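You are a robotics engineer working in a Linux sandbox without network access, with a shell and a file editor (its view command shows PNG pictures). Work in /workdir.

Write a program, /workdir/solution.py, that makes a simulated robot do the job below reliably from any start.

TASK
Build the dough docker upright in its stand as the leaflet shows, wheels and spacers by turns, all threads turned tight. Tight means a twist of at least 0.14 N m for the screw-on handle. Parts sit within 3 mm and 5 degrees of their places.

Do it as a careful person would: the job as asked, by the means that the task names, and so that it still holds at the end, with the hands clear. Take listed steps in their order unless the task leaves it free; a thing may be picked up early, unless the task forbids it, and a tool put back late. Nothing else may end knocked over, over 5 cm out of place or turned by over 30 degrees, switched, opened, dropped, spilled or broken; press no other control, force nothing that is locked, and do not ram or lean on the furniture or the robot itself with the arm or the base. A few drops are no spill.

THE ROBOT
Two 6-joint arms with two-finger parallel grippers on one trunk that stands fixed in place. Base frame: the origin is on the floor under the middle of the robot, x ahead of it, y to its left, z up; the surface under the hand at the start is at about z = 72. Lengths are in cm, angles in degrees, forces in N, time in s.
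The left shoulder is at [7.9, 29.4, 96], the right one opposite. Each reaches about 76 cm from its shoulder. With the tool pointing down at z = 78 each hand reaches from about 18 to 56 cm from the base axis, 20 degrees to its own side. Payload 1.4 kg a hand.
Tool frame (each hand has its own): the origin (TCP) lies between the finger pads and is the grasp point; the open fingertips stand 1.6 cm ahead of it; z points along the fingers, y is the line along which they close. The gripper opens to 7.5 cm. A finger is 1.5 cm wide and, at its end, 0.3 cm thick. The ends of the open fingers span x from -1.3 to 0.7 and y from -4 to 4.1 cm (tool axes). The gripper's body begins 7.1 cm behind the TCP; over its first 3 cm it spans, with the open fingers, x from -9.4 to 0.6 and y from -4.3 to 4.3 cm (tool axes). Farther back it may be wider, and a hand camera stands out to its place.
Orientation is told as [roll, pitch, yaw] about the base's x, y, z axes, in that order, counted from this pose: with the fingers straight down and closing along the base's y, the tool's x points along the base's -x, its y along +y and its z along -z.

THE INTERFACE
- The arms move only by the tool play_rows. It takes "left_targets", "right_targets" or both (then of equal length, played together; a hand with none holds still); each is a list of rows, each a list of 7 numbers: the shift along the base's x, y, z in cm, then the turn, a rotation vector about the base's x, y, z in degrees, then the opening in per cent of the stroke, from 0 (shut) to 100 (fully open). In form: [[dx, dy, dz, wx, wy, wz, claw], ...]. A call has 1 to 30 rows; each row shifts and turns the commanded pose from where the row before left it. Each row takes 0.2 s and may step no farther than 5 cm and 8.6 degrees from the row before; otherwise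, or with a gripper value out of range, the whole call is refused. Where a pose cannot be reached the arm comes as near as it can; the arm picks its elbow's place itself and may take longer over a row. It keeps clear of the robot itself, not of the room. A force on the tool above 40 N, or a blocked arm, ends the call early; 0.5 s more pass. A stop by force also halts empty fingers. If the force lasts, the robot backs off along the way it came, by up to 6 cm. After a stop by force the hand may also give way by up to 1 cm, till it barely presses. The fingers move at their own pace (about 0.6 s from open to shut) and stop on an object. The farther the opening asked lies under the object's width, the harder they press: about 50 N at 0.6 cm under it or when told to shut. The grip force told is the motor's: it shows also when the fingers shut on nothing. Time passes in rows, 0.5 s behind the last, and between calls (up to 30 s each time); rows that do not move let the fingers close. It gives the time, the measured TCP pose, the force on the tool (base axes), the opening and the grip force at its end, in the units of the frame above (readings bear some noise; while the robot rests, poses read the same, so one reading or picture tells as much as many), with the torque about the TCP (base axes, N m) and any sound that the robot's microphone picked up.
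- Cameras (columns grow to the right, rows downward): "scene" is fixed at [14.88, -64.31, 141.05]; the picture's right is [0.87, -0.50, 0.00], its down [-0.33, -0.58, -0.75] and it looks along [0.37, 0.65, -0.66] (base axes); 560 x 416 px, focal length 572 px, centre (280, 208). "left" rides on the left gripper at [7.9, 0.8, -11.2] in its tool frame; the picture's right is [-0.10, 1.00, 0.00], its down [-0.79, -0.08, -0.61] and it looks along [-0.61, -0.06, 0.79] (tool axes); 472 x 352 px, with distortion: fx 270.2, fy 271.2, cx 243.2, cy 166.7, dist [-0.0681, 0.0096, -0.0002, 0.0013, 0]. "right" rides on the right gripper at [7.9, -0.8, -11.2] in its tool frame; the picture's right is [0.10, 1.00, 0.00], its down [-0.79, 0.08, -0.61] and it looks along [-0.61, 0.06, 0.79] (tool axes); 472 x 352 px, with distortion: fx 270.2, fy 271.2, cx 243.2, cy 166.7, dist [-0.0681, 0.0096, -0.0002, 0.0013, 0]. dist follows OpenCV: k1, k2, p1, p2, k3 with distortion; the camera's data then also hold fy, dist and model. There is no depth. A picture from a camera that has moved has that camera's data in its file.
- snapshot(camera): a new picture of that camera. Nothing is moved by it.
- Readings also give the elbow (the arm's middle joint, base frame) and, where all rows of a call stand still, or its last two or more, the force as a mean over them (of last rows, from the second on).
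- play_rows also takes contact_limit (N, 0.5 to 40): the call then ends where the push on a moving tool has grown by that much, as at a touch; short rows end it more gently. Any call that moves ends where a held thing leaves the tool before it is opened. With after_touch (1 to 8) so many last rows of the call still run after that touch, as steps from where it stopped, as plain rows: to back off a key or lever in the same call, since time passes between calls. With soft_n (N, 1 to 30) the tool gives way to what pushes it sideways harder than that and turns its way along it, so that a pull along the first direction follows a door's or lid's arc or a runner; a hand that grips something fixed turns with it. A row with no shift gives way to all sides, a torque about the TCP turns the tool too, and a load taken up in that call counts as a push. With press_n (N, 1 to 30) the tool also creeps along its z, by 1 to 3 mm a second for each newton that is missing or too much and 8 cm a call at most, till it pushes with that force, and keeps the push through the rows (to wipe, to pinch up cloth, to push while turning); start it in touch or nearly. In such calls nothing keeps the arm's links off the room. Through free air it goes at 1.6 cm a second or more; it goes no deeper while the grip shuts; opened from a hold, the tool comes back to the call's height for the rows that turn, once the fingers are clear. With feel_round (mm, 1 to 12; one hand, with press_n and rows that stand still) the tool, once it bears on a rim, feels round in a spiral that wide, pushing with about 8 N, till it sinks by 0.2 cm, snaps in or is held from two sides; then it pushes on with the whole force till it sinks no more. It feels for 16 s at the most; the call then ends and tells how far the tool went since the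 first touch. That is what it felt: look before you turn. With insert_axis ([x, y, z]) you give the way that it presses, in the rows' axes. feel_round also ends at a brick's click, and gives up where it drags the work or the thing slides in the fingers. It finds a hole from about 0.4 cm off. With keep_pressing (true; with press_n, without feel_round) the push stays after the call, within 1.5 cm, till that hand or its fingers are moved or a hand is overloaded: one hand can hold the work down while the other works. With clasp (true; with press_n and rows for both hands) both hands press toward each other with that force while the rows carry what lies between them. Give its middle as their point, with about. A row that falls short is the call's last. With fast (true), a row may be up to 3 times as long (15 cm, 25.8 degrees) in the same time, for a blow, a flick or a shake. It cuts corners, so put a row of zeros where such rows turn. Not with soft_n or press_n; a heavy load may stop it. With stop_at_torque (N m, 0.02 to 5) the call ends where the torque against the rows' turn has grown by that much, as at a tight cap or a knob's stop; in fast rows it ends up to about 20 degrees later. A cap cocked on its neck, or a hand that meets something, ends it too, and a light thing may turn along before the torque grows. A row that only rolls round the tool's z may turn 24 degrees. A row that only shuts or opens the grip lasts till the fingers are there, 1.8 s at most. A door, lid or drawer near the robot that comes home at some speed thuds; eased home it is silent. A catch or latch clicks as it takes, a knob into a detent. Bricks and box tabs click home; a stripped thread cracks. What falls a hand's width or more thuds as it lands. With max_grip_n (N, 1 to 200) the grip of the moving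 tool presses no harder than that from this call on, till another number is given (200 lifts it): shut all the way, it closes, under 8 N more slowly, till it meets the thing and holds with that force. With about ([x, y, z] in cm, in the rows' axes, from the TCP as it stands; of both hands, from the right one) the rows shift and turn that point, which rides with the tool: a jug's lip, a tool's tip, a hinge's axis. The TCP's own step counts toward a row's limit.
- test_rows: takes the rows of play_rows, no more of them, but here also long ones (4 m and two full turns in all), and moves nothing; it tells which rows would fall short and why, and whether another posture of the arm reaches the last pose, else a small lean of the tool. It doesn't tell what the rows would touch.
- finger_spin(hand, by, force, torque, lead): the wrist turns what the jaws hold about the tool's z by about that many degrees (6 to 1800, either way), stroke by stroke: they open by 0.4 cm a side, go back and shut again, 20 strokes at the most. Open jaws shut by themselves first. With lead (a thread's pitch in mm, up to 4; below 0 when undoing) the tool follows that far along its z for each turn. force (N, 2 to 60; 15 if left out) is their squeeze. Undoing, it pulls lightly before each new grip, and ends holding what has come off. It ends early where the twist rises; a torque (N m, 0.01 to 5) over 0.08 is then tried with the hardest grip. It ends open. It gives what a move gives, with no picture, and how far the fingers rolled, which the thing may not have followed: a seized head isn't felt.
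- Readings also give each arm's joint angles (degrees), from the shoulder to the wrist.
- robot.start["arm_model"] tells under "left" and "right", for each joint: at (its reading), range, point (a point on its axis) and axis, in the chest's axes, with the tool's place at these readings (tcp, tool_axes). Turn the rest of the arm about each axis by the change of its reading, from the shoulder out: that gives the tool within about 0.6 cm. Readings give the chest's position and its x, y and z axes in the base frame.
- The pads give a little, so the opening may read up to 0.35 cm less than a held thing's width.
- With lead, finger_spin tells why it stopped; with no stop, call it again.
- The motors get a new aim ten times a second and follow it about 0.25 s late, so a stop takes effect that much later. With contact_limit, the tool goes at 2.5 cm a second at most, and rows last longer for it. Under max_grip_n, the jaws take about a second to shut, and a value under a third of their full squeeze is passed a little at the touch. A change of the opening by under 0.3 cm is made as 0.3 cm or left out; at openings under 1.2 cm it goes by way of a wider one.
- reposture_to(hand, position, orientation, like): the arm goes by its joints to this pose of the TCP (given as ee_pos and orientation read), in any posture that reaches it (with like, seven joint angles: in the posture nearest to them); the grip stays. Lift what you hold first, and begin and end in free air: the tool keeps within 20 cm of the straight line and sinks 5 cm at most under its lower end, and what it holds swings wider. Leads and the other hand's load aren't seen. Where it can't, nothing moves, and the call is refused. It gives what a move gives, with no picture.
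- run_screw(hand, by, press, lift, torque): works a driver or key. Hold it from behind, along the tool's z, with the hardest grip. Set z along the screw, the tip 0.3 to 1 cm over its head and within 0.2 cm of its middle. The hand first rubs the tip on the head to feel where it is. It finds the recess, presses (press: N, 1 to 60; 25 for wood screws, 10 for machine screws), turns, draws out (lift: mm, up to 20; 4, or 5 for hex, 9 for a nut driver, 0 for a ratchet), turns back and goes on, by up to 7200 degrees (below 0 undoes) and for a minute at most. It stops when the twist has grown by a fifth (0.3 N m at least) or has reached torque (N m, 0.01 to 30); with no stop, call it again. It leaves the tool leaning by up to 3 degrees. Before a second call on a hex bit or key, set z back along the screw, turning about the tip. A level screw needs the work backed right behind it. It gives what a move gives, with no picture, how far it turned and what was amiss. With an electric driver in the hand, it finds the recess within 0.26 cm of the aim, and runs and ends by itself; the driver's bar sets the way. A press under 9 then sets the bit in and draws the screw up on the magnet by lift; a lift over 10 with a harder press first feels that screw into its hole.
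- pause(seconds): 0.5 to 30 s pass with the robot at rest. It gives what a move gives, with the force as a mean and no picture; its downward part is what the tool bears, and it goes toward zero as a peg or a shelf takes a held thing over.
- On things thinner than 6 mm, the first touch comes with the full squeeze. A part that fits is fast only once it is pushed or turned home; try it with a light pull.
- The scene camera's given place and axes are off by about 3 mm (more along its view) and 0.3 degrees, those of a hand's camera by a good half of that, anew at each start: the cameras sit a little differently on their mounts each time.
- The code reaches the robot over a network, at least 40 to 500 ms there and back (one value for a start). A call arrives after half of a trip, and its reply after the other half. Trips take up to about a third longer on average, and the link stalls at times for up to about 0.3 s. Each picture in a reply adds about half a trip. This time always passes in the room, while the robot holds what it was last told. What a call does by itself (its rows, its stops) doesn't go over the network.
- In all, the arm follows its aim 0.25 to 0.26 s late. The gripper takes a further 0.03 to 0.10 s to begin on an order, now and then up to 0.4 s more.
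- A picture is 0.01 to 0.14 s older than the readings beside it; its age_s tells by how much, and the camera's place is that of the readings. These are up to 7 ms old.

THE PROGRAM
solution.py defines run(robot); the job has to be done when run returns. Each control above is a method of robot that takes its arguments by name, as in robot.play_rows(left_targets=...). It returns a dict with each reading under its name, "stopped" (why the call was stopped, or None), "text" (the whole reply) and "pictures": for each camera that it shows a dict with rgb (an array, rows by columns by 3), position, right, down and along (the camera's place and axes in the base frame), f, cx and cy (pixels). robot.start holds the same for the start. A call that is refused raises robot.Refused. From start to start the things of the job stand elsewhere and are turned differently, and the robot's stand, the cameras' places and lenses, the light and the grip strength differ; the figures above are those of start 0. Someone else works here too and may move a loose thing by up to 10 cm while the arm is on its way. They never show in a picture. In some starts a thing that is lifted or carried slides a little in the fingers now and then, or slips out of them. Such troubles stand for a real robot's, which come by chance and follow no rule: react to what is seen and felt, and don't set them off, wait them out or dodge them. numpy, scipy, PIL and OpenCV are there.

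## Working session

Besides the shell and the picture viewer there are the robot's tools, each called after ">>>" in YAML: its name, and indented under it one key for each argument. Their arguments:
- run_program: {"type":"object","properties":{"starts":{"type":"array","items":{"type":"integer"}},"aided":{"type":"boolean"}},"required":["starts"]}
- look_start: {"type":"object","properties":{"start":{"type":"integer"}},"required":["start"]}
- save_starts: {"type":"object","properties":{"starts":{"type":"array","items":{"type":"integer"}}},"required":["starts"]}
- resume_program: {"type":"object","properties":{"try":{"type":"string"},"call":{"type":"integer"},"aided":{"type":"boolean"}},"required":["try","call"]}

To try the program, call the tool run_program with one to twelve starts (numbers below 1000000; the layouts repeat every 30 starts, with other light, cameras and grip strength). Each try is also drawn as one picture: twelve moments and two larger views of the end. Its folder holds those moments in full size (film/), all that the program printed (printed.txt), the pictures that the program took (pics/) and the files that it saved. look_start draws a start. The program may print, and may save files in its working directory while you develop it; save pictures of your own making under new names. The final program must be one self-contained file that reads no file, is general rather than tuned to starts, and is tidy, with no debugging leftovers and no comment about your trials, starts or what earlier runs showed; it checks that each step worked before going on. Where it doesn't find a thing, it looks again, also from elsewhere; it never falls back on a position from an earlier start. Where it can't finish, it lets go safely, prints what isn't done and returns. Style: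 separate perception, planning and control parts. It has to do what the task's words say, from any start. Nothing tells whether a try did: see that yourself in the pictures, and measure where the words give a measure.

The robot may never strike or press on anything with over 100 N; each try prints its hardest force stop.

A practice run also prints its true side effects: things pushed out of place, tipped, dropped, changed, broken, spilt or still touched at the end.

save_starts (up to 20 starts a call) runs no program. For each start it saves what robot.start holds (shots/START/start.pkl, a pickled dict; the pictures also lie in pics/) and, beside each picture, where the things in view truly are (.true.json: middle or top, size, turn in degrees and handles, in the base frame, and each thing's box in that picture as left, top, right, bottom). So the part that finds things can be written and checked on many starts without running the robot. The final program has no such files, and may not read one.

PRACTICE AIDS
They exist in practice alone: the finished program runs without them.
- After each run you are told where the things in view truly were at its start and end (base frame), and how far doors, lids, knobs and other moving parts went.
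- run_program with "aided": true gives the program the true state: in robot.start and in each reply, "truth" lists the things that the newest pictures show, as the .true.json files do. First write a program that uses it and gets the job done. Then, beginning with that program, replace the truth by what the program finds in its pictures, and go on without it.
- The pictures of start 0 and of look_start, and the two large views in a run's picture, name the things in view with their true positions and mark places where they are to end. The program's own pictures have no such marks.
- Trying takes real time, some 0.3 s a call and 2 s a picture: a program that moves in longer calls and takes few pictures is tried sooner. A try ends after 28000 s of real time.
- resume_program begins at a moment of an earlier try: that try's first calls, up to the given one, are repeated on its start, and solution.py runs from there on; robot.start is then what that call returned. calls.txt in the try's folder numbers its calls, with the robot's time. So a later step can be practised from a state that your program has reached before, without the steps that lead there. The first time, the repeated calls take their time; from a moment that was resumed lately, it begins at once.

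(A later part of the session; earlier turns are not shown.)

```bash
cd /workdir && cat src/f_belief.py src/g_eyes.py src/g_finder.py
```

```text
# ======================================================================================
# Perception, part 3: one estimate of where the arms truly are and where the things lie.
# ======================================================================================

class Belief:
    """A Kalman filter over the errors of the arms' joints and the poses of cameras and things.

    Each unknown has six numbers. A pose is held relative to its parent: the base (None), a
    hand or another thing. A hand's pose follows from its joint readings, a lasting offset
    for each joint, and the joints' play, which is forgotten as they move.
    """

    OFFSET = np.array([1.5, 2.5, 2.5, 3.0, 3.0, 3.0])
    PLAY = np.array([0.2, 0.25, 0.25, 0.3, 0.25, 0.25])
    PLAY_TRAVEL = 6.0
    DRIFT = 0.008

    def __init__(self, kinematics, joints):
        self.kinematics, self.joints = kinematics, dict(joints)
        self.values, self.slots, self.parents, self.models = {}, {}, {}, {}
        self.covariance = np.zeros((0, 0))
        for hand in HANDS:
            self.put(hand + ' offset', np.zeros(6), self.OFFSET)
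            self.put(hand + ' play', np.zeros(6), self.PLAY)

    def put(self, name, value, spread, parent=None, model=None):
        """Enter an unknown, or enter it anew, forgetting all that was known of it."""
        if name not in self.slots:
            self.slots[name] = slice(len(self.covariance), len(self.covariance) + 6)
            self.covariance = np.pad(self.covariance, (0, 6))
        self.values[name], self.parents[name] = value, parent
        if model:
            self.models[name] = model
        self.loosen(name, spread, keep=np.zeros(6))

    def saved(self):
        return [part.copy() for part in (self.values, self.slots, self.parents, self.models, self.covariance)]

    def restore(self, saved):
        self.values, self.slots, self.parents, self.models, self.covariance = (part.copy() for part in saved)

    def forget(self, name):
        self.models.pop(name, None)

    def loosen(self, name, spread, keep=None):
        """Add doubt: six standard deviations or a covariance."""
        slot = self.slots[name]
        if keep is not None:
            self.covariance[slot] *= keep[:, None]
            self.covariance[:, slot] *= keep
        self.covariance[slot, slot] += spread if np.ndim(spread) == 2 else np.diag(np.square(spread))

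    def shake(self, name, spread):
        """Add doubt that is given in the axes of the hand that holds a thing. The spindle hardly spins between the pads."""
        change = adjoint(inverse(self.values[name]))
        change[5] *= 0.15 if self.models[name] is SPINDLE else 1
        self.loosen(name, change @ np.diag(np.square(spread)) @ change.T)

    def spot(self, name, point=(0, 0, 0)):
        return carry(self.place(name), point)

    def moved(self, hand, joints, travel=0.0):
        travel = np.maximum(np.abs(joints - self.joints[hand]), travel)
        keep = np.exp(-travel / self.PLAY_TRAVEL)
        self.loosen(hand + ' offset', self.DRIFT * np.sqrt(travel))
        self.values[hand + ' play'] = self.values[hand + ' play'] * keep
        self.loosen(hand + ' play', self.PLAY * np.sqrt(1 - keep ** 2), keep)
        self.joints[hand] = joints

    def joint_error(self, hand):
        return self.values[hand + ' offset'] + self.values[hand + ' play']

    def true_joints(self, hand):
        return self.joints[hand] + self.joint_error(hand)

    def place(self, name):
        """The pose of a hand, camera or thing in the base frame."""
        if name is None:
            return np.eye(4)
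        if name in HANDS:
            return self.kinematics[name].forward(self.true_joints(name))
        return self.place(self.parents[name]) @ self.values[name]

    def slopes(self, name):
        """How that pose is nudged, in base axes, by each of the unknowns."""
        if name is None or name in HANDS:
            slopes = np.zeros((6, len(self.covariance)))
            for part in (' offset', ' play') if name else ():
                slopes[:, self.slots[name + part]] = self.kinematics[name].screws(self.true_joints(name))
            return slopes
        slopes = self.slopes(self.parents[name])
        slopes[:, self.slots[name]] += adjoint(self.place(name))
        return slopes

    def relative(self, name, frame):
        """The pose of one thing in the axes of another, and its slopes in the first one's own axes."""
        place = self.place(name)
        return inverse(self.place(frame)) @ place, adjoint(inverse(place)) @ (self.slopes(name) - self.slopes(frame))

    def doubt(self, name, frame, at=np.eye(4)):
        """The standard deviations of the frame at, which rides on a thing, as seen from another."""
        slopes = adjoint(inverse(at)) @ self.relative(name, frame)[1]
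        return np.sqrt(np.diag(slopes @ self.covariance @ slopes.T))

    def attach(self, name, parent, frame=None, value=None):
        """Give a thing a new parent where it is now, or where value in the axes of frame is."""
        if value is not None:
            self.put(name, value, np.zeros(6), frame)
        self.values[name], slopes = self.relative(name, parent)
        change = np.eye(len(self.covariance))
        change[self.slots[name]] = slopes
        self.covariance = change @ self.covariance @ change.T
        self.parents[name] = parent

    def correct(self, slopes, prior, six, left):
        """Take in that what has these slopes and the covariance prior lies at six, with covariance left."""
        gain = self.covariance @ slopes.T @ np.linalg.inv(prior)
        self.covariance = self.covariance - gain @ (prior - left) @ gain.T
        self.covariance = (self.covariance + self.covariance.T) / 2
        step = gain @ six
        for name, slot in self.slots.items():
            value = self.values[name]
            self.values[name] = value + step[slot] if value.ndim == 1 else value @ nudge(step[slot])

    def assume(self, name, frame, value, spread):
        """Take in that a thing lies at value in the axes of frame, within spread (its own axes)."""
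        place, slopes = self.relative(name, frame)
        prior = slopes @ self.covariance @ slopes.T + 1e-8 * np.eye(6)
        gain = prior @ np.linalg.inv(prior + np.diag(np.square(spread)))
        self.correct(slopes, prior, gain @ nudge_of(inverse(place) @ value), prior - gain @ prior)


# ======================================================================================
# Perception, part 4: keeping track of things.
# ======================================================================================

Sighting = collections.namedtuple('Sighting', 'seen gone moved')


class Eyes:
    """Takes pictures and lays the things that the belief knows on them."""

    ENOUGH, GOOD, SHORTEST = 0.5, 0.75, 40
    UNREST = {'stand': [0.6, 0.6, 0, 0, 0, 3], 'spindle': [0.05, 0.05, 0.05, 1.5, 1.5, 0], 'wheel': [0.8, 0.8, 0.3, 6, 6, 5],
              'spacer': [0.8, 0.8, 0.3, 8, 8, 0], 'handle': [0.8, 0.8, 0.3, 6, 6, 8], 'board': [0.6, 0.6, 0, 0, 0, 2]}

    def __init__(self, rig):
        self.rig, self.belief = rig, rig.belief
        for camera, data in rig.robot.start['pictures'].items():
            place = Picture(data).pose
            if camera in HANDS:
                rig.mounts[camera] = inverse(self.belief.place(camera)) @ place
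                self.belief.put(camera + ' camera', rig.mounts[camera], [0.13, 0.13, 0.25, 0.2, 0.2, 0.2], camera)
            else:
                self.belief.put(camera + ' camera', place, [0.3, 0.3, 0.8, 0.35, 0.35, 0.35])

    def snap(self, camera):
        picture = self.rig.picture(camera)
        picture.camera = camera + ' camera'
        return picture

    def blockers(self, picture, name=None):
        """What may stand between the camera and a thing."""
        belief, blockers = self.belief, []
        back = inverse(belief.place(picture.camera))
        for hand in HANDS:
            model = gripper_at(hand, self.rig.openings[hand])
            own = picture.camera == hand + ' camera'
            margin = 0.12 if own or belief.parents.get(name) == hand else 0.5
            blockers.append((model.fingers + model.body[:1 if own else 4], back @ belief.place(hand), margin))
        for thing, model in belief.models.items():
            if thing != name and model is not BOARD:
                blockers.append((model.shape.solids, back @ belief.place(thing), 0.04))
        return blockers

    def clear_pixels(self, picture):
        """1 where no gripper is in the way, else 0."""
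        clear = np.ones(picture.rgb.shape[:2], np.float32)
        for solids, place, _ in self.blockers(picture)[:2]:
            for corners in (carry(place, solid.corners) for solid in solids):
                if corners[:, 2].min() > 1:
                    cv2.fillConvexPoly(clear, cv2.convexHull(np.int32(picture.project(corners))), 0)
        return cv2.erode(clear, np.ones((5, 5)))

    @staticmethod
    def flaws(outline, place, spin):
        """The covariance by which a thing may seem to lie off its place, as neither shapes nor pictures are exact."""
        middle, size = (outline.points.mean(0), np.linalg.norm(outline.pixels.std(0))) if outline.length else (np.zeros(3), 0)
        sight = carry(place, middle)
        axes = place[:3, :3].T @ swing(UP, sight)
        spread = np.linalg.norm(sight) * np.array([0.001, 0.001, max(0.003, 0.15 / (size + 1))])
        flaws = np.diag(np.square([0, 0, 0, 0.2, 0.2, 0.2]))
        flaws[:3, :3] = axes @ np.diag(np.square(spread)) @ axes.T
        return adjoint(shift(*middle)) @ flaws @ adjoint(shift(*middle)).T + np.diag(np.square([0, 0, 0, 0, 0, spin]))

    def match(self, picture, name):
        belief = self.belief
        place, slopes = belief.relative(name, picture.camera)
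        if name in HANDS:
            shape, blockers = OPEN_FINGERTIPS, ()
        else:
            model, blockers = belief.models[name], self.blockers(picture, name)
            shape = model.shape_aloft if belief.parents[name] else model.shape
        flaws = self.flaws(Outline(picture, shape, place, blockers), place, 8 * (name == 'spindle'))
        match = Match(picture, shape, place, slopes @ belief.covariance @ slopes.T + flaws, blockers)
        match.slopes = slopes
        return match

    def unsettle(self, name):
        """Allow that a thing has been pushed, or has slid in the fingers."""
        if self.belief.parents[name] in HANDS:
            self.belief.shake(name, [0.5, 0.15, 0.5, 3, 8, 3])
        else:
            self.belief.loosen(name, self.UNREST[self.belief.models[name].kind])

    def rematch(self, picture, name, match):
        """Where a thing fits poorly, see whether it has moved. The held spindle may have slid far down."""
        belief = self.belief
        before = after = belief.saved()
        bar, shortest = max(match.score, self.ENOUGH) + 0.08, 0.7 * match.outline.length
        for slide in np.arange(0, 5.5, 1.3) if name == 'spindle' and belief.parents[name] in HANDS else [0]:
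            belief.values[name] = belief.values[name] @ shift(z=-slide)
            self.unsettle(name)
            trial = self.match(picture, name)
            if trial.score > bar and trial.outline.length > shortest:
                match, bar, after = trial, trial.score, belief.saved()
            belief.restore(before)
        belief.restore(after)
        return match

    def sight(self, picture, name, settled=False):
        """Refine the belief by one thing in one picture, if it is seen there."""
        belief = self.belief
        match = first = self.match(picture, name)
        if match.outline.length < (Match.SHORTEST if name in HANDS else self.SHORTEST):
            return Sighting(False, False, False)
        if match.score < self.GOOD and name not in HANDS and not settled:
            match = self.rematch(picture, name, match)
        seen = match.support >= self.ENOUGH and match.surprise < 30
        if seen:
            belief.correct(match.slopes, match.prior, match.nudge, match.covariance)
        in_view = match.outline.share > (0.3 if belief.models.get(name) is BOARD else 0.75)
        return Sighting(seen, in_view and match.support < 0.42, match is not first)

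    def look(self, camera, *names):
        """Take a picture and sight these things in it. Tells which were seen."""
        picture = self.snap(camera)
        return {name for name in names if self.sight(picture, name).seen}

    def look_twice(self, cameras, *names):
        """The same from two sides. If the second picture shows that a thing has moved, the first is read anew with that in mind."""
        belief, (first, second) = self.belief, map(self.snap, cameras)
        before = belief.saved()
        seen = {name for name in names if self.sight(first, name).seen}
        sightings = {name: self.sight(second, name) for name in names}
        moved = [name for name in seen if sightings[name].moved]
        if moved:
            belief.restore(before)
            for name in moved:
                self.unsettle(name)
            for picture, name in itertools.product((first, second), names):
                self.sight(picture, name, settled=picture is second and name in seen)
        return seen | {name for name in names if sightings[name].seen}


# ======================================================================================
# Perception, part 5: finding things whose places are not known.
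# ======================================================================================

class Patch:
    """How a kind of thing looks from above: a patch of one tint, at some height, that stands out from its surround."""

    AREA = (12.0, 72.0), (-64.0, 62.0)

    def __init__(self, tint, height, outline, band, cell, period=0, turns=1, hole=None, least=0.15):
        self.tint, self.height, self.cell, self.least = np.float32(unit(TINTS[tint])), height, cell, least
        self.reach = np.linalg.norm(outline, axis=1).max()
        self.angles = np.arange(turns) * period / turns
        self.kernels = []
        half = int((self.reach + band) / cell) + 1

        def filled(points):
            corners = np.int32(np.round((points[:, ::-1] / cell + half) * 16))
            return cv2.fillConvexPoly(np.zeros((2 * half + 1,) * 2, np.float32), corners, 1, shift=4)

        for angle in self.angles:
            inside = filled(outline @ spins(UP, angle)[:2, :2].T)
            outside = np.float32(ndimage.distance_transform_edt(1 - inside) * cell <= band) - inside
            if hole is not None:
                inside, outside = inside - filled(hole), outside / outside.sum() + filled(hole) / filled(hole).sum()
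            self.kernels.append((inside / inside.sum(), outside / outside.sum()))

    def candidates(self, picture, camera, clear, most):
        """The points and headings at which a picture looks most like this patch, best first."""
        x, y = np.meshgrid(*(np.arange(low, high, self.cell) for low, high in self.AREA), indexing='ij')
        points = np.stack([x, y, np.full(x.shape, self.height)], axis=-1)
        local = carry(inverse(camera), points)
        u, v = np.float32(np.moveaxis(picture.project(local), -1, 0))
        known = cv2.remap(clear, u, v, cv2.INTER_NEAREST) * np.float32(local[..., 2] > 0.55 * np.linalg.norm(local, axis=-1))
        values = cv2.remap(np.log(picture.rgb + 15) @ self.tint, u, v, cv2.INTER_LINEAR) * known
        scores = []
        for kernels in self.kernels:
            shares = [cv2.filter2D(known, -1, kernel, borderType=cv2.BORDER_CONSTANT) for kernel in kernels]
            inside, outside = (cv2.filter2D(values, -1, kernel, borderType=cv2.BORDER_CONSTANT) / (share + 1e-4)
                               for kernel, share in zip(kernels, shares))
            scores.append((inside - outside) * np.sqrt(np.clip(np.minimum(*shares) - 0.3, 0, 1) / 0.7))
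        best, turns = np.max(scores, axis=0), np.argmax(scores, axis=0)
        peaks = np.argwhere(best >= np.maximum(ndimage.maximum_filter(best, int(min(1.5 * self.reach, 6) / self.cell)), self.least))
        peaks = sorted(map(tuple, peaks), key=lambda at: -best[at])[:most]
        return [(points[at], self.angles[turns[at]]) for at in peaks]


class Finder:
    """Looks through pictures for the things of the job, and enters those whose edges fit into the belief."""

    COUNT = {STAND: 1, BOARD: 2, SPINDLE: 1, WHEEL: 5, SPACER: 4, HANDLE: 1}
    PATCHES = {STAND: Patch('blue', TABLE + 1.2, rectangle(16, 12), 1.5, 0.4, 180, 30),
               BOARD: Patch('slate', TABLE + 1, rectangle(32, 27), 1.5, 0.5, 180, 45),
               SPINDLE: Patch('yellow', TABLE + 6, circle(1.3), 1.2, 0.25, least=0.08),
               WHEEL: Patch('white', TABLE + 2.5, circle(1.6), 1.2, 0.15, hole=circle(0.4)),
               SPACER: Patch('red', TABLE + 1.6, circle(1.2), 0.8, 0.2),
               HANDLE: Patch('yellow', TABLE + 2.6, rectangle(5.9, 2.5), 1.0, 0.25, 180, 18, least=0.08)}
    TURNS = {STAND: ([0], 4), BOARD: ([0, 90], 3), SPINDLE: ([0, 30, 60], 8), WHEEL: ([0, 18], 6), SPACER: ([0], 0.1),
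             HANDLE: ([0, 180], 6)}
    SURE = {STAND: 0.7, BOARD: 0.87, SPINDLE: 0.62, WHEEL: 0.6, SPACER: 0.7, HANDLE: 0.72}

    def __init__(self, eyes):
        self.eyes, self.belief = eyes, eyes.belief
        self.wanted, self.last_seen = dict(self.COUNT), {}

    def known(self, model):
        return [name for name, kind in self.belief.models.items() if kind is model]

    def missing(self, model):
        return max(0, self.wanted[model] - len(self.known(model)))

    def lose(self, name):
        self.last_seen[self.belief.models[name]] = np.append(self.belief.spot(name)[:2], TABLE + BOARD_HEIGHT)
        self.belief.forget(name)

    def board_edge(self, point):
        """How far a point lies outside the nearest board (below 0: on it), and the direction away from it."""
        found = [(FAR, UP)]
        for board in map(self.belief.place, self.known(BOARD)):
            local = carry(inverse(board), point)[:2]
            beyond = np.abs(local) - BOARD.blocks[0].half[:2]
            found.append((beyond.max(), board[:3, beyond.argmax()] * np.sign(local[beyond.argmax()])))
        return min(found, key=lambda entry: entry[0])

    def ways_to_lie(self, model, point):
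        """The height, the slope and the doubt about both with which a thing may rest near a point."""
        flat = [0.04, 0.3]
        if model in (STAND, BOARD, SPINDLE):
            return [(TABLE + BOARD_HEIGHT * (model is SPINDLE), np.eye(3), flat)]
        beyond, outward = self.board_edge(point)
        reach, middle, ways = np.linalg.norm(model.skin[:, :2], axis=1).max(), TABLE + model.height / 2, []
        if self.missing(BOARD) and beyond > reach:
            return [(middle + BOARD_HEIGHT / 2, np.eye(3), [0.5, 8])]
        if beyond < 0.8:
            ways.append((middle + BOARD_HEIGHT, np.eye(3), flat))
        if beyond > model.width / 2 - 0.8:
            ways.append((middle, np.eye(3), flat))
        if -0.8 < beyond < reach + 0.8:
            ways += [(middle + 0.7, rotation(np.cross(UP, outward) * slope), [0.3, 8]) for slope in (12, 25, 42)]
        return ways

    def suppose(self, picture, name, model, place, doubt):
        """Enter a thing as lying where the picture shows it, at a known height and slope."""
        belief, (height, slope), spin = self.belief, doubt, self.TURNS[model][1]
        side = 0.4 + 0.08 * self.PATCHES[model].reach + 0.6 * (model is SPINDLE)
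        belief.put(name, inverse(belief.place(picture.camera)) @ place, [side, side, 0.01, 10, 10, spin], picture.camera, model)
        along = place[:3, :3].T @ unit(place[:3, 3] - belief.spot(picture.camera))
        belief.loosen(name, np.pad(np.outer(along, along) * 9, (0, 3)))
        belief.attach(name, None)
        belief.assume(name, None, place, [99, 99, height, slope, slope, 99])
        if model is SPINDLE:
            belief.put('holder', np.eye(4), [0.01] * 6, name, HOLDER)
            belief.attach('holder', None)

    def examine(self, picture, model, point, angle):
        """Try the ways in which a thing may lie at a candidate point, and keep the best if it fits."""
        belief, eye = self.belief, self.belief.spot(picture.camera)
        names = [model.kind] if self.COUNT[model] == 1 else [f'{model.kind} {k}' for k in range(self.COUNT[model])]
        name = next(name for name in names if name not in belief.models)
        before, trials = belief.saved(), []
        for (height, slope, doubt), spin in itertools.product(self.ways_to_lie(model, point), self.TURNS[model][0]):
            shown = height + {WHEEL: 0.9, SPACER: 0.1, HANDLE: 0.4}.get(model, point[2] - height)
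            middle = eye + (point - eye) * (shown - eye[2]) / (point[2] - eye[2])
            place = pose([*middle[:2], height], slope) @ turn(z=angle + spin) @ shift(x=0.7 * (model is HANDLE))
            self.suppose(picture, name, model, place, doubt)
            match = self.eyes.match(picture, name)
            if match.outline.share > (0.3 if model in (SPINDLE, BOARD) else 0.5) and match.outline.length > 50:
                belief.correct(match.slopes, match.prior, match.nudge, match.covariance)
                trials.append((match.score - 0.005 * doubt[1], belief.saved()))
            belief.restore(before)
        score, after = max(trials, key=lambda trial: trial[0], default=(0, None))
        if score >= self.SURE[model]:
            belief.restore(after)
        return score

    def is_taken(self, model, point):
        """Whether a thing that is known already lies at this point."""
        rivals = [name for name, kind in self.belief.models.items() if (kind is BOARD) == (model is BOARD) and model is not STAND]
        return any(block.moved(self.belief.place(name)).distance(point) < 0.3
                   for name in rivals for block in self.belief.models[name].blocks)

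    def search(self, picture, model):
        """Enter the missing things of one kind that a picture shows."""
        if self.missing(model):
            camera, clear = self.belief.place(picture.camera), self.eyes.clear_pixels(picture)
            for point, angle in self.PATCHES[model].candidates(picture, camera, clear, self.wanted[model] + 3):
                if self.missing(model) and not self.is_taken(model, point):
                    self.examine(picture, model, point, angle)

    def find_stand(self, picture):
        """Sight the stand, or find it anew. It keeps its place in the belief until it is seen elsewhere."""
        if 'stand' in self.belief.models and self.eyes.sight(picture, 'stand').seen:
            return True
        before = self.belief.saved()
        self.belief.forget('stand')
        self.search(picture, STAND)
        if self.missing(STAND):
            self.belief.restore(before)
            return False
        return True

    def review(self, camera):
        """Take a picture and bring all things up to date by it. The stand shows first how the camera is truly tilted."""
        belief, picture = self.belief, self.eyes.snap(camera)
        if self.eyes.rig.openings.get(camera, 0) > STROKE - 0.1:
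            self.eyes.sight(picture, camera)
        seen = {'stand'} if self.find_stand(picture) else set()
        if self.missing(STAND) or belief.doubt(picture.camera, 'stand')[3:].max() > 1.2:
            return seen
        for model in list(self.COUNT)[1:]:
            for name in [name for name, kind in belief.models.items() if kind.kind == model.kind]:
                sighting = self.eyes.sight(picture, name)
                if sighting.seen:
                    seen.add(name)
                elif sighting.gone and model is not SPINDLE and belief.parents[name] is None:
                    self.lose(name)
            known = set(self.known(model))
            self.search(picture, model)
            seen |= set(self.known(model)) - known
        self.note_holder()
        return seen

    def note_holder(self):
        """The holder keeps the spindle square to its board, which shows the turn far better. That board has a low peg, too."""
        belief = self.belief
        for board in self.known(BOARD) if self.known(SPINDLE) and belief.parents['spindle'] is None else ():
            place = belief.relative('spindle', board)[0]
            if BOARD.blocks[0].distance(place[:3, 3]) < 1 and np.linalg.norm(belief.spot('spindle') - belief.spot('holder')) < 1.5:
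                belief.assume('spindle', board, place @ turn(z=-wrap(heading(place[:3, 0]), 90)), [99] * 5 + [0.3])
                belief.put('peg', shift(*(-np.sign(place[1, 3]) * PEG_ON_BOARD), BOARD_HEIGHT), [0.01] * 6, board, PEG)
```

```bash
cd /workdir && cat devkit.py && cat sm.py && cat g3.py && cat x2.py && cat fake.py && ls runs | tail -30
```

```text
# ---------------------------------------------------------------- development kit
import io,pickle,sys,time,base64,zlib,traceback
np.set_printoptions(precision=2,suppress=True,linewidth=220)
LOGF=open('log.txt','w'); PICS=[]; DEV=dict(calls=0,truth=None,t=0,pic=None)
def log(*a): print('%4d %6.1f'%(DEV['calls'],DEV['t']),*a,file=LOGF,flush=True)
_print=print
def say(*a): _print('[%d]'%DEV['calls'],*a); log('SAY',*a)
class Tap:
    def __init__(self,robot): self.robot,self.start,self.Refused=robot,robot.start,robot.Refused
    def __getattr__(self,name):
        def call(**k):
            r=getattr(self.robot,name)(**k); DEV['calls']+=1; DEV['t']=r.get('time_s',DEV['t'])
            if r.get('truth'): DEV['truth']=r['truth'] if isinstance(r['truth'],list) else r['truth']['things']
            if name=='snapshot': DEV['pic']=r['pictures'][k['camera']]
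            for l in r['text'].split('\n'):
                if name!='snapshot' and l.strip() and not l.startswith(('left_','right_','chest','time_s','left joints','right joints','truth')):
                    (log if 'torque grew' in l else say)('TEXT',l[:200])
            return r
        return call
def after(cls,name,fn):
    f=getattr(cls,name)
    def g(self,*a,**k):
        r=f(self,*a,**k); fn(self,r,*a,**k); return r
    setattr(cls,name,g)
def before(cls,name,fn):
    f=getattr(cls,name)
    def g(self,*a,**k):
        fn(self,*a,**k); return f(self,*a,**k)
    setattr(cls,name,g)
NAMED={'STAND':STAND,'BOARD':BOARD,'WHEEL':WHEEL,'SPACER':SPACER,'SPINDLE':SPINDLE,'HANDLE':HANDLE,'HOLDER':HOLDER,'PEG':PEG}
def plain(B):
    return dict(d={k:v for k,v in B.__dict__.items() if k not in('kinematics','models')},
        models={n:next((k for k,v in NAMED.items() if v is m),None) or sum(s.material in('red',None) for s in m.shape.solids) for n,m in B.models.items()})
def unplain(B,st):
    B.__dict__.update(st['d']); B.models={n:NAMED[k] if k in NAMED else spindle_model(k) for n,k in st['models'].items()}
def _snap(self,picture,camera):
    picture.n=DEV['calls']; picture.marks=[]; st=plain(self.belief); st['d']['covariance']=np.float32(st['d']['covariance'])
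    data={k:v for k,v in DEV['pic'].items() if k!='rgb'}
    PICS.append(dict(n=picture.n,camera=camera,data=data,openings=dict(self.rig.openings),belief=pickle.dumps(st),marks=picture.marks,truth=DEV['truth']))
after(Eyes,'snap',_snap)
LAST=[]
after(Eyes,'match',lambda self,m,*a:LAST.append(m))
before(Eyes,'sight',lambda *a,**k:LAST.clear())
def _sight(self,s,picture,name,**k):
    m=max(LAST,key=lambda m:m.score)
    if m.outline.length>=25:
        log('   see',picture.camera[:-7],name,'ok' if s.seen else 'GONE' if s.gone else 'NO','/'.join('%.2f'%x.support for x in LAST),'len %d share %.2f surp %.0f'%(m.outline.length,m.outline.share,m.surprise),m.nudge)
        picture.marks.append((name,np.float16(m.outline.pixels),s.seen))
after(Eyes,'sight',_sight)
after(Finder,'examine',lambda self,score,picture,model,point,angle:score>.45 and log('   find',model.kind,point,'%.2f'%score,'ok' if score>=self.SURE[model] else 'NO'))
def _follow(self,r,hand,postures,**k):
    if len(postures):
        e=self.belief.place(hand)[:3,3]-self.kinematics[hand].forward(np.reshape(postures,(-1,6))[-1])[:3,3]
        log('  go',sys._getframe(2).f_code.co_name,hand,self.belief.spot(hand),'miss',e,'F',np.array(self.reading[hand+'_contact_force']),'Tz',self.reading[hand+'_wrist_torque'][2],'w',self.openings[hand])
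after(Rig,'follow',_follow)
after(Rig,'grip',lambda self,r,hand,w:log('  grip',hand,r,self.openings[hand]))
after(Mover,'visit',lambda self,r,hand,*a:r or log('  NOVISIT',hand,sys._getframe(2).f_code.co_name))
def true_of(word):
    return ' '.join('%s y%d t%d'%(x['centre'],x['yaw'],x['tilt']) for x in DEV['truth'] or () if x['name'].endswith(word))
before(Picker,'pick',lambda self,g,seat:log('PICK',g.name,g.hand,'cost %.2f'%g.cost,self.belief.spot(g.name),'slope %.0f'%angle_between(UP,self.belief.place(g.name)[:3,2]),'tilt %.0f'%angle_between(-UP,g.hold[:3,2]),'relay'*(not seat)))
after(Picker,'pick',lambda self,g,*a:log('HELD',g.name,nudge_of(self.belief.values[g.name]@g.hold),self.belief.joint_error(g.hand)))
after(Fitting,'watch',lambda self,r,*a,**k:log(' OFF',sys._getframe(2).f_code.co_name,self.offset(),'tilt %.1f'%angle_between(self.planner.entry(self.seat)[:3,2],(self.belief.place(self.hand)@self.foot())[:3,2]),
    'yaw %.1f'%wrap(heading(self.belief.relative(self.name,self.seat.base)[0][:3,0]),90),self.belief.doubt(self.name,self.seat.base,self.seat.foot)[:3]))
for cls,name in((Scout,'survey'),(Scout,'views'),(Picker,'lay_down'),(Fitting,'present'),(Fitting,'engage'),(Job,'fell_into_place'),(Job,'shows'),(Screwing,'undo'),(Screwing,'resists')):
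    before(cls,name,lambda self,*a,name=name:log(name.upper(),*[getattr(x,'kind',x) for x in a if isinstance(x,(str,Model))]))
after(Screwing,'tighten',lambda self,r,*a:log('TIGHTEN',r,self.strokes))
after(Scout,'survey',lambda self,r:log('MISSING',{m.kind:self.finder.missing(m) for m in Finder.COUNT if self.finder.missing(m)}))
def save(job,model):
    r=job.rig; name=lambda m:next(k for k,v in NAMED.items() if v is m)
    st=dict(B=plain(job.belief),rig={k:getattr(r,k) for k in('aim','openings','claw','sag','bands','mounts','grips')},start=DEV['start'],calls=DEV['calls'],count=job.count,parts=len(job.parts),
        wanted={name(m):n for m,n in job.finder.wanted.items()},failed=job.planner.failed_grasps)
    pickle.dump(st,open('state_%d.pkl'%DEV['calls'],'wb')); log('STEP',model.kind,job.count)
before(Job,'persist',save)
_Job=Job
def Job(robot):
    if not STATE:
        DEV['start']={k:v for k,v in robot.start.items() if k!='truth'}; DEV['start']['pictures']={c:{**d,'rgb':np.zeros((4,4,3))} for c,d in robot.start['pictures'].items()}
        return _Job(robot)
    now=robot.start; DEV['start']=robot.start=STATE['start']; DEV['calls']=STATE['calls']; job=_Job(robot); r=job.rig; robot.start=now
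    for k,v in STATE['rig'].items(): getattr(r,k).update(v)
    unplain(job.belief,STATE['B']); job.count=STATE['count']; job.parts=job.parts[-STATE['parts']:]
    job.finder.wanted={NAMED[k]:n for k,n in STATE['wanted'].items()}; job.planner.failed_grasps=STATE['failed']; job.planner.keep_out=job.scout.far_wall()
    return job
_run=run
def run(robot):
    global print
    print=lambda *a,**k:_print(*a,**k) if k else say(*a)
    try: _run(Tap(robot))
    except Exception: say(traceback.format_exc()[-900:])
    finally: pickle.dump((DEV['start'],PICS),open('pics.pkl','wb')); say('END t',DEV['t'],'cpu %.0f'%time.process_time())
"""sm.py run... : one line per step"""
import sys,re,glob
for d in [d for a in sys.argv[1:] for d in sorted(glob.glob(f'runs/{a}'))]:
    L=open(d+'/log.txt').read().split('\n'); print('==',d)
    idx=[i for i,l in enumerate(L) if ' STEP ' in l]+[len(L)-2]
    for a,b in zip(idx,idx[1:]):
        S=L[a:b]; c=lambda w:sum(w in l for l in S); n=lambda l:int(l.split()[0]); t=lambda l:float(l.split()[1])
        ev=[]; prev=''
        for l in S:
            if ' OFF ' in l:
                v=re.search(r'\[(.*?)\]',l).group(1).split(); v=' '.join('%.2f'%float(x) for x in v)
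                if 'OFF engage' in l and 'OFF align' in prev[0]: ev.append('(%s > %s)'%(prev[1],v))
                prev=(l,v)
        pk=[l.split('PICK')[1].split() for l in S if 'PICK' in l]
        print('%4d %-9s calls %3d t %3.0f trims %3d push %d'%(n(S[0]),' '.join(S[0].split()[3:]),n(L[b])-n(S[0]),t(L[b])-t(S[0]),c('go trim'),c('OFF push')),','.join(p[2 if p[1].isdigit() else 1][0]+p[p.index('tilt')+1] for p in pk),' '.join(ev)[:170])
        for l in S:
            if ' SAY ' in l or 'NOVISIT' in l: print('       ',l[:150])
exec(open('g1.py').read().split("if __name__")[0])
from scipy.optimize import minimize
y=np.array([d[4]+d[5]>0 for d in D]); PP=[parts(*d[:4]) for d in D]; names=list(PP[0])
def pad(L):
    L=[p[p[:,0].argsort()[:160]] for p in L]; n=max(map(len,L)); return np.array([np.vstack([p,np.repeat(p[:1],n-len(p),0)]) for p in L],np.float32)
A={n:pad([p[n] for p in PP]) for n in names}
def boxd(p,lo,hi):
    d=np.maximum(np.float32(lo)-p,p-np.float32(hi)); return np.linalg.norm(np.maximum(d,0),axis=-1)+np.minimum(d.max(-1),0)
def cyl(p,c,r,z0,z1):
    d=np.stack([np.hypot(p[...,0]-c[0],np.abs(p[...,1])-c[1])-r,np.maximum(z0-p[...,2],p[...,2]-z1)],-1); return np.linalg.norm(np.maximum(d,0),axis=-1)+np.minimum(d.max(-1),0)
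def table(v):
    return np.array([[boxd(A[n],[-50,-v[1],v[2]],[v[0],v[1],v[3]]).min(1)-v[4+i], cyl(A[n],(6,30),v[12],85,v[13]).min(1)-v[4+i]+99*(n in('upper',)), boxd(A[n],[-50,-v[15],85],[v[14],v[15],140]).min(1)-v[4+i]] for i,n in enumerate(names)])
def loss(v):
    c=table(v).min((0,1)); z=np.clip(np.where(y,c,-c)/.3,-30,30); return -np.log(.02+.98/(1+np.exp(z))).mean()+1e-4*((v-v0)**2).sum()
v0=np.array([14,43,79,85, 1.5,1.5,1.5,1.5,1,4,4,4, 4,100, 2,15.]); v=v0.copy(); f=loss(v)
for step in (2,1,1,.5,.5,.25,.25):
    for i in range(len(v)):
        for s in(step,-step):
            while True:
                w=v.copy(); w[i]+=s; g=loss(w)
                if g<f-1e-5: v,f=w,g
                else: break
print(v,f); t=table(v); c=t.min((0,1)); print('missed refusals',(y&(c>0)).sum(),(y&(c>.5)).sum(),'false refusals',(~y&(c<0)).sum(),(~y&(c<-.5)).sum(),len(y))
for k in np.flatnonzero(y&(c>.7))[:40]:
    i,j=np.unravel_index(t[:,:,k].argmin(),t.shape[:2]); print(D[k][0][0],D[k][2][:3,3].round(0),D[k][1].round(0),D[k][3:],names[i],j,'%.1f'%c[k])
import re
def run(robot):
    job=_Job(robot); rig=job.rig; P=job.planner; out=[]; rng=np.random.default_rng(1); P.keep_out=[job.scout.UNKNOWN_AIR]
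    for h in HANDS: job.mover.rise(h,6)
    for h in HANDS: job.mover.park(h,wide=True)
    t0=time.time()
    for h in HANDS:
        K=rig.kinematics[h]; N=150000; s=side_of(h)
        z=np.where(rng.random(N)<.6,rng.uniform(74,82,N),rng.uniform(82,104,N)); p=np.c_[rng.uniform(14,40,N),s*rng.uniform(-42,55,N),z]
        outw=np.degrees(np.arctan2(p[:,1]-K.points[0][1],p[:,0]-6))
        T=poses(p,tool_axes(outw+rng.uniform(-120,120,N),np.where(z<82,rng.uniform(-40,58,N),rng.uniform(-30,100,N)),rng.normal(0,6,N)))
        q=K.solve(T); ok=K.slack(q)>2; T,q=T[ok],q[ok]
        room=np.concatenate([np.minimum(room_round(gripper_at(h,7.5).body_skin,T[i:i+500],OWN_BODY),np.min([b.distance(K.skeleton(q[i:i+500])[:,1:]).min(1)-4 for b in OWN_BODY[:2]],axis=0)) for i in range(0,len(T),500)])
        keep=(room>-1)&((room<3.99)|(rng.random(len(T))<.06)); T,q=T[keep],q[keep]; _print(h,len(T))
        for k in range(min(len(T),1100)):
            claw=float(rng.choice([30,56,100])); safe=shift(9,0,6)@T[k]
            rows=[[*map(float,step_between(a,b)),claw] for a,b in((rig.aim[h],safe),(safe,T[k]))]
            rep=robot.test_rows(**{h+'_targets':rows}); out.append((h,q[k],T[k],claw,rep['text']))
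            if k<4: _print(T[k][:3,3],rep['text'][:400])
            if time.time()-t0>(700 if h=='left' else 1400): break
    pickle.dump((out,robot.start['arm_model'],robot.start['chest position']),open('t.pkl','wb')); _print(len(out),time.time()-t0)
exec(open('dbg.py').read())
import sys,traceback
class Fake:
    class Refused(Exception): pass
    def __init__(self,s):
        self.start=start_of(s); self.K={h:Kinematics(self.start['arm_model'][h],self.start['chest position']) for h in HANDS}
        self.cmd={h:tool_reading(self.start,h) for h in HANDS}; self.q={h:self.K[h].solve(self.cmd[h]) for h in HANDS}; self.w={h:7.5 for h in HANDS}
        self.mount={h:inverse(self.cmd[h])@Picture(self.start['pictures'][h]).pose for h in HANDS}; self.calls=self.pics=self.rows=self.strokes=0
        T=truth_of(s); self.T=[]; rng=np.random.default_rng(s)
        for n,m in(('docker stand',STAND),('docker spindle',SPINDLE),('spiked wheel board',BOARD),('docker parts board',BOARD),('spiked wheel',WHEEL),('red spacer',SPACER),('screw-on handle',HANDLE)):
            for t in T.get(n,[]):
                c=np.array(t['centre']); R=rotation([0,0,t['yaw']+90*(m is BOARD) if m is not HANDLE else rng.uniform(0,360)])
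                if m in(STAND,BOARD,SPINDLE): c[2]=72+(m is SPINDLE)
                self.T.append([m,pose(c,R),t['tilt']])
        boards=[p for m,p,_ in self.T if m is BOARD]
        for e in self.T:
            if e[0] in(WHEEL,SPACER,HANDLE):
                tilt=abs(90-e[2]) if e[0] is HANDLE else min(e[2],180-e[2])
                if tilt>2 and boards:
                    b=min(boards,key=lambda b:np.linalg.norm(b[:2,3]-e[1][:2,3])); l=carry(inverse(b),e[1][:3,3])[:2]; k=np.argmax(np.abs(l)-[16,13.5]); out=b[:3,k]*np.sign(l[k])
                    e[1]=pose(e[1][:3,3],rotation(np.cross(UP,out)*tilt)@e[1][:3,:3])
        self.short={m.kind:c-sum(e[0] is m for e in self.T) for m,c in Finder.COUNT.items() if c>sum(e[0] is m for e in self.T)}
        for m,c in Finder.COUNT.items():
            while sum(e[0] is m for e in self.T)<c and m is not BOARD:
                p=np.array([rng.uniform(25,55),rng.uniform(15,48)*(1 if m is WHEEL else -1),0])
                d=min(BOARD.blocks[0].moved(b).distance(p+[0,0,72.99]) for b in boards)
                if min(np.linalg.norm(e[1][:2,3]-p[:2]) for e in self.T if e[0] is not BOARD)>9 and (d>4 or d<0): self.T.append([m,pose(p+[0,0,72+(d<0)+m.height/2]),0])
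    def play_rows(self,stop_at_torque=None,**k):
        self.calls+=1; stopped=None; text=''
        for h in HANDS:
            rows=k.get(h+'_targets',[]); assert len(rows)<=30
            for r in rows:
                self.rows+=1; assert np.linalg.norm(r[:3])<=5 and np.linalg.norm(r[3:6])<=8.6 and 0<=r[6]<=100
                self.cmd[h]=pose(self.cmd[h][:3,3]+r[:3],rotation(r[3:6])@self.cmd[h][:3,:3]); q=self.K[h].solve(self.cmd[h])
                if np.isnan(q).any() or (q<self.K[h].range[:,0]).any() or (q>self.K[h].range[:,1]).any(): text='as far as the arm can'; print('   LIMIT',h,q); self.cmd[h]=self.K[h].forward(self.q[h]); break
                b=Rig.BAND*[1,np.linalg.norm(self.cmd[h][:2,3]-self.K[h].points[0][:2])/50,1,1,1,1]; self.q[h]=np.clip(self.q[h],q-b,q+b); self.w[h]=r[6]*.075
            if rows and self.w[h]==0:
                B=self.job.belief; p=self.K[h].forward(self.q[h])[:3,3]
                near=[(min(b.moved(B.place(n)).distance(p) for b in m.blocks)-(B.parents[n]==h)*99,m.width) for n,m in B.models.items() if m.width]
                self.w[h]=min(near)[1]-.08
        if stop_at_torque:
            self.strokes+=1
            if self.strokes>24: stopped='the torque grew'; self.cmd={h:self.K[h].forward(self.q[h]) for h in HANDS}
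        r=dict(stopped=stopped,text=text,time_s=self.rows*.2+self.calls*.7)
        for h in HANDS:
            T=self.K[h].forward(self.q[h]); r[h+'_ee_pos']=T[:3,3]; r[h+'_orientation']=Rotation.from_matrix(T[:3,:3]@FINGERS_DOWN.T).as_euler('xyz',degrees=True); r[h+'_width']=self.w[h]
        return r
    def snapshot(self,camera):
        self.pics+=1; d=dict(self.start['pictures'][camera])
        if camera in HANDS:
            C=self.K[camera].forward(self.q[camera])@self.mount[camera]; d.update(position=C[:3,3],right=C[:3,0],down=C[:3,1],along=C[:3,2])
        return dict(pictures={camera:d})
def outline(eyes,picture,name):
    return Outline(picture,eyes.belief.models[name].shape,eyes.belief.relative(name,picture.camera)[0],eyes.blockers(picture,name))
def sight(self,picture,name,settled=False):
    if name in HANDS: return Sighting(True,False,False)
    o=outline(self,picture,name); return Sighting(o.length>40,False,False)
Eyes.sight=sight
def search(self,picture,model):
    B=self.belief
    for e in list(self.eyes.rig.robot.T):
        if e[0] is model and self.missing(model):
            name=next(n for n in([model.kind] if self.COUNT[model]==1 else [f'{model.kind} {k}' for k in range(5)]) if n not in B.models)
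            B.put(name,e[1],[.01]*6,None,model); o=outline(self.eyes,picture,name)
            if o.share>(.3 if model is SPINDLE else .6) and o.length>50:
                self.eyes.rig.robot.T=[x for x in self.eyes.rig.robot.T if x is not e]
                if model is SPINDLE: B.put('holder',e[1],[.01]*6,None,HOLDER)
            else: B.forget(name)
Finder.search=search; Belief.doubt=lambda *a:np.zeros(6)
def wrap_note(cls,name,fn):
    f=getattr(cls,name)
    def g(self,*a,**k):
        r=f(self,*a,**k); fn(self,r,*a); return r
    setattr(cls,name,g)
OUT=[]
wrap_note(Picker,'pick',lambda self,r,*a:OUT.append('%s:%s%.1f'%(r.name[:3],r.hand[0],r.cost)))
wrap_note(Picker,'lay_down',lambda self,r,*a:OUT.append('LAY'))
wrap_note(Scout,'survey',lambda self,r,*a:OUT.append('S%d'%self.rig.robot.pics))
wrap_note(Mover,'visit',lambda self,r,*a:r or OUT.append('!'+sys._getframe(2).f_code.co_name))
if __name__=='__main__':
  for s in map(int,sys.argv[1:]):
    t=time.time(); r=Fake(s); job=r.job=Job(r); OUT.clear()
    try: job.build(); job.let_go()
    except Setback as e: print('NOT DONE',e)
    except Exception: traceback.print_exc()
    print(s,*OUT,'calls',r.calls,'pics',r.pics,'t %d'%(r.rows*.2+r.calls*.7),'%.0fs'%(time.time()-t),flush=True)
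018_start0
019_start0
020_start0
021_start1
021_start14
021_start3
021_start6
022_start1
022_start32
022_start35
022_start37
022_start40
022_start6
023_start35
023_start36
023_start37
023_start43
024_start35
024_start36
024_start37
024_start43
025_start63
025_start64
025_start68
025_start70
025_start75
025_start80
025_start84
025_start87
026_start0
```

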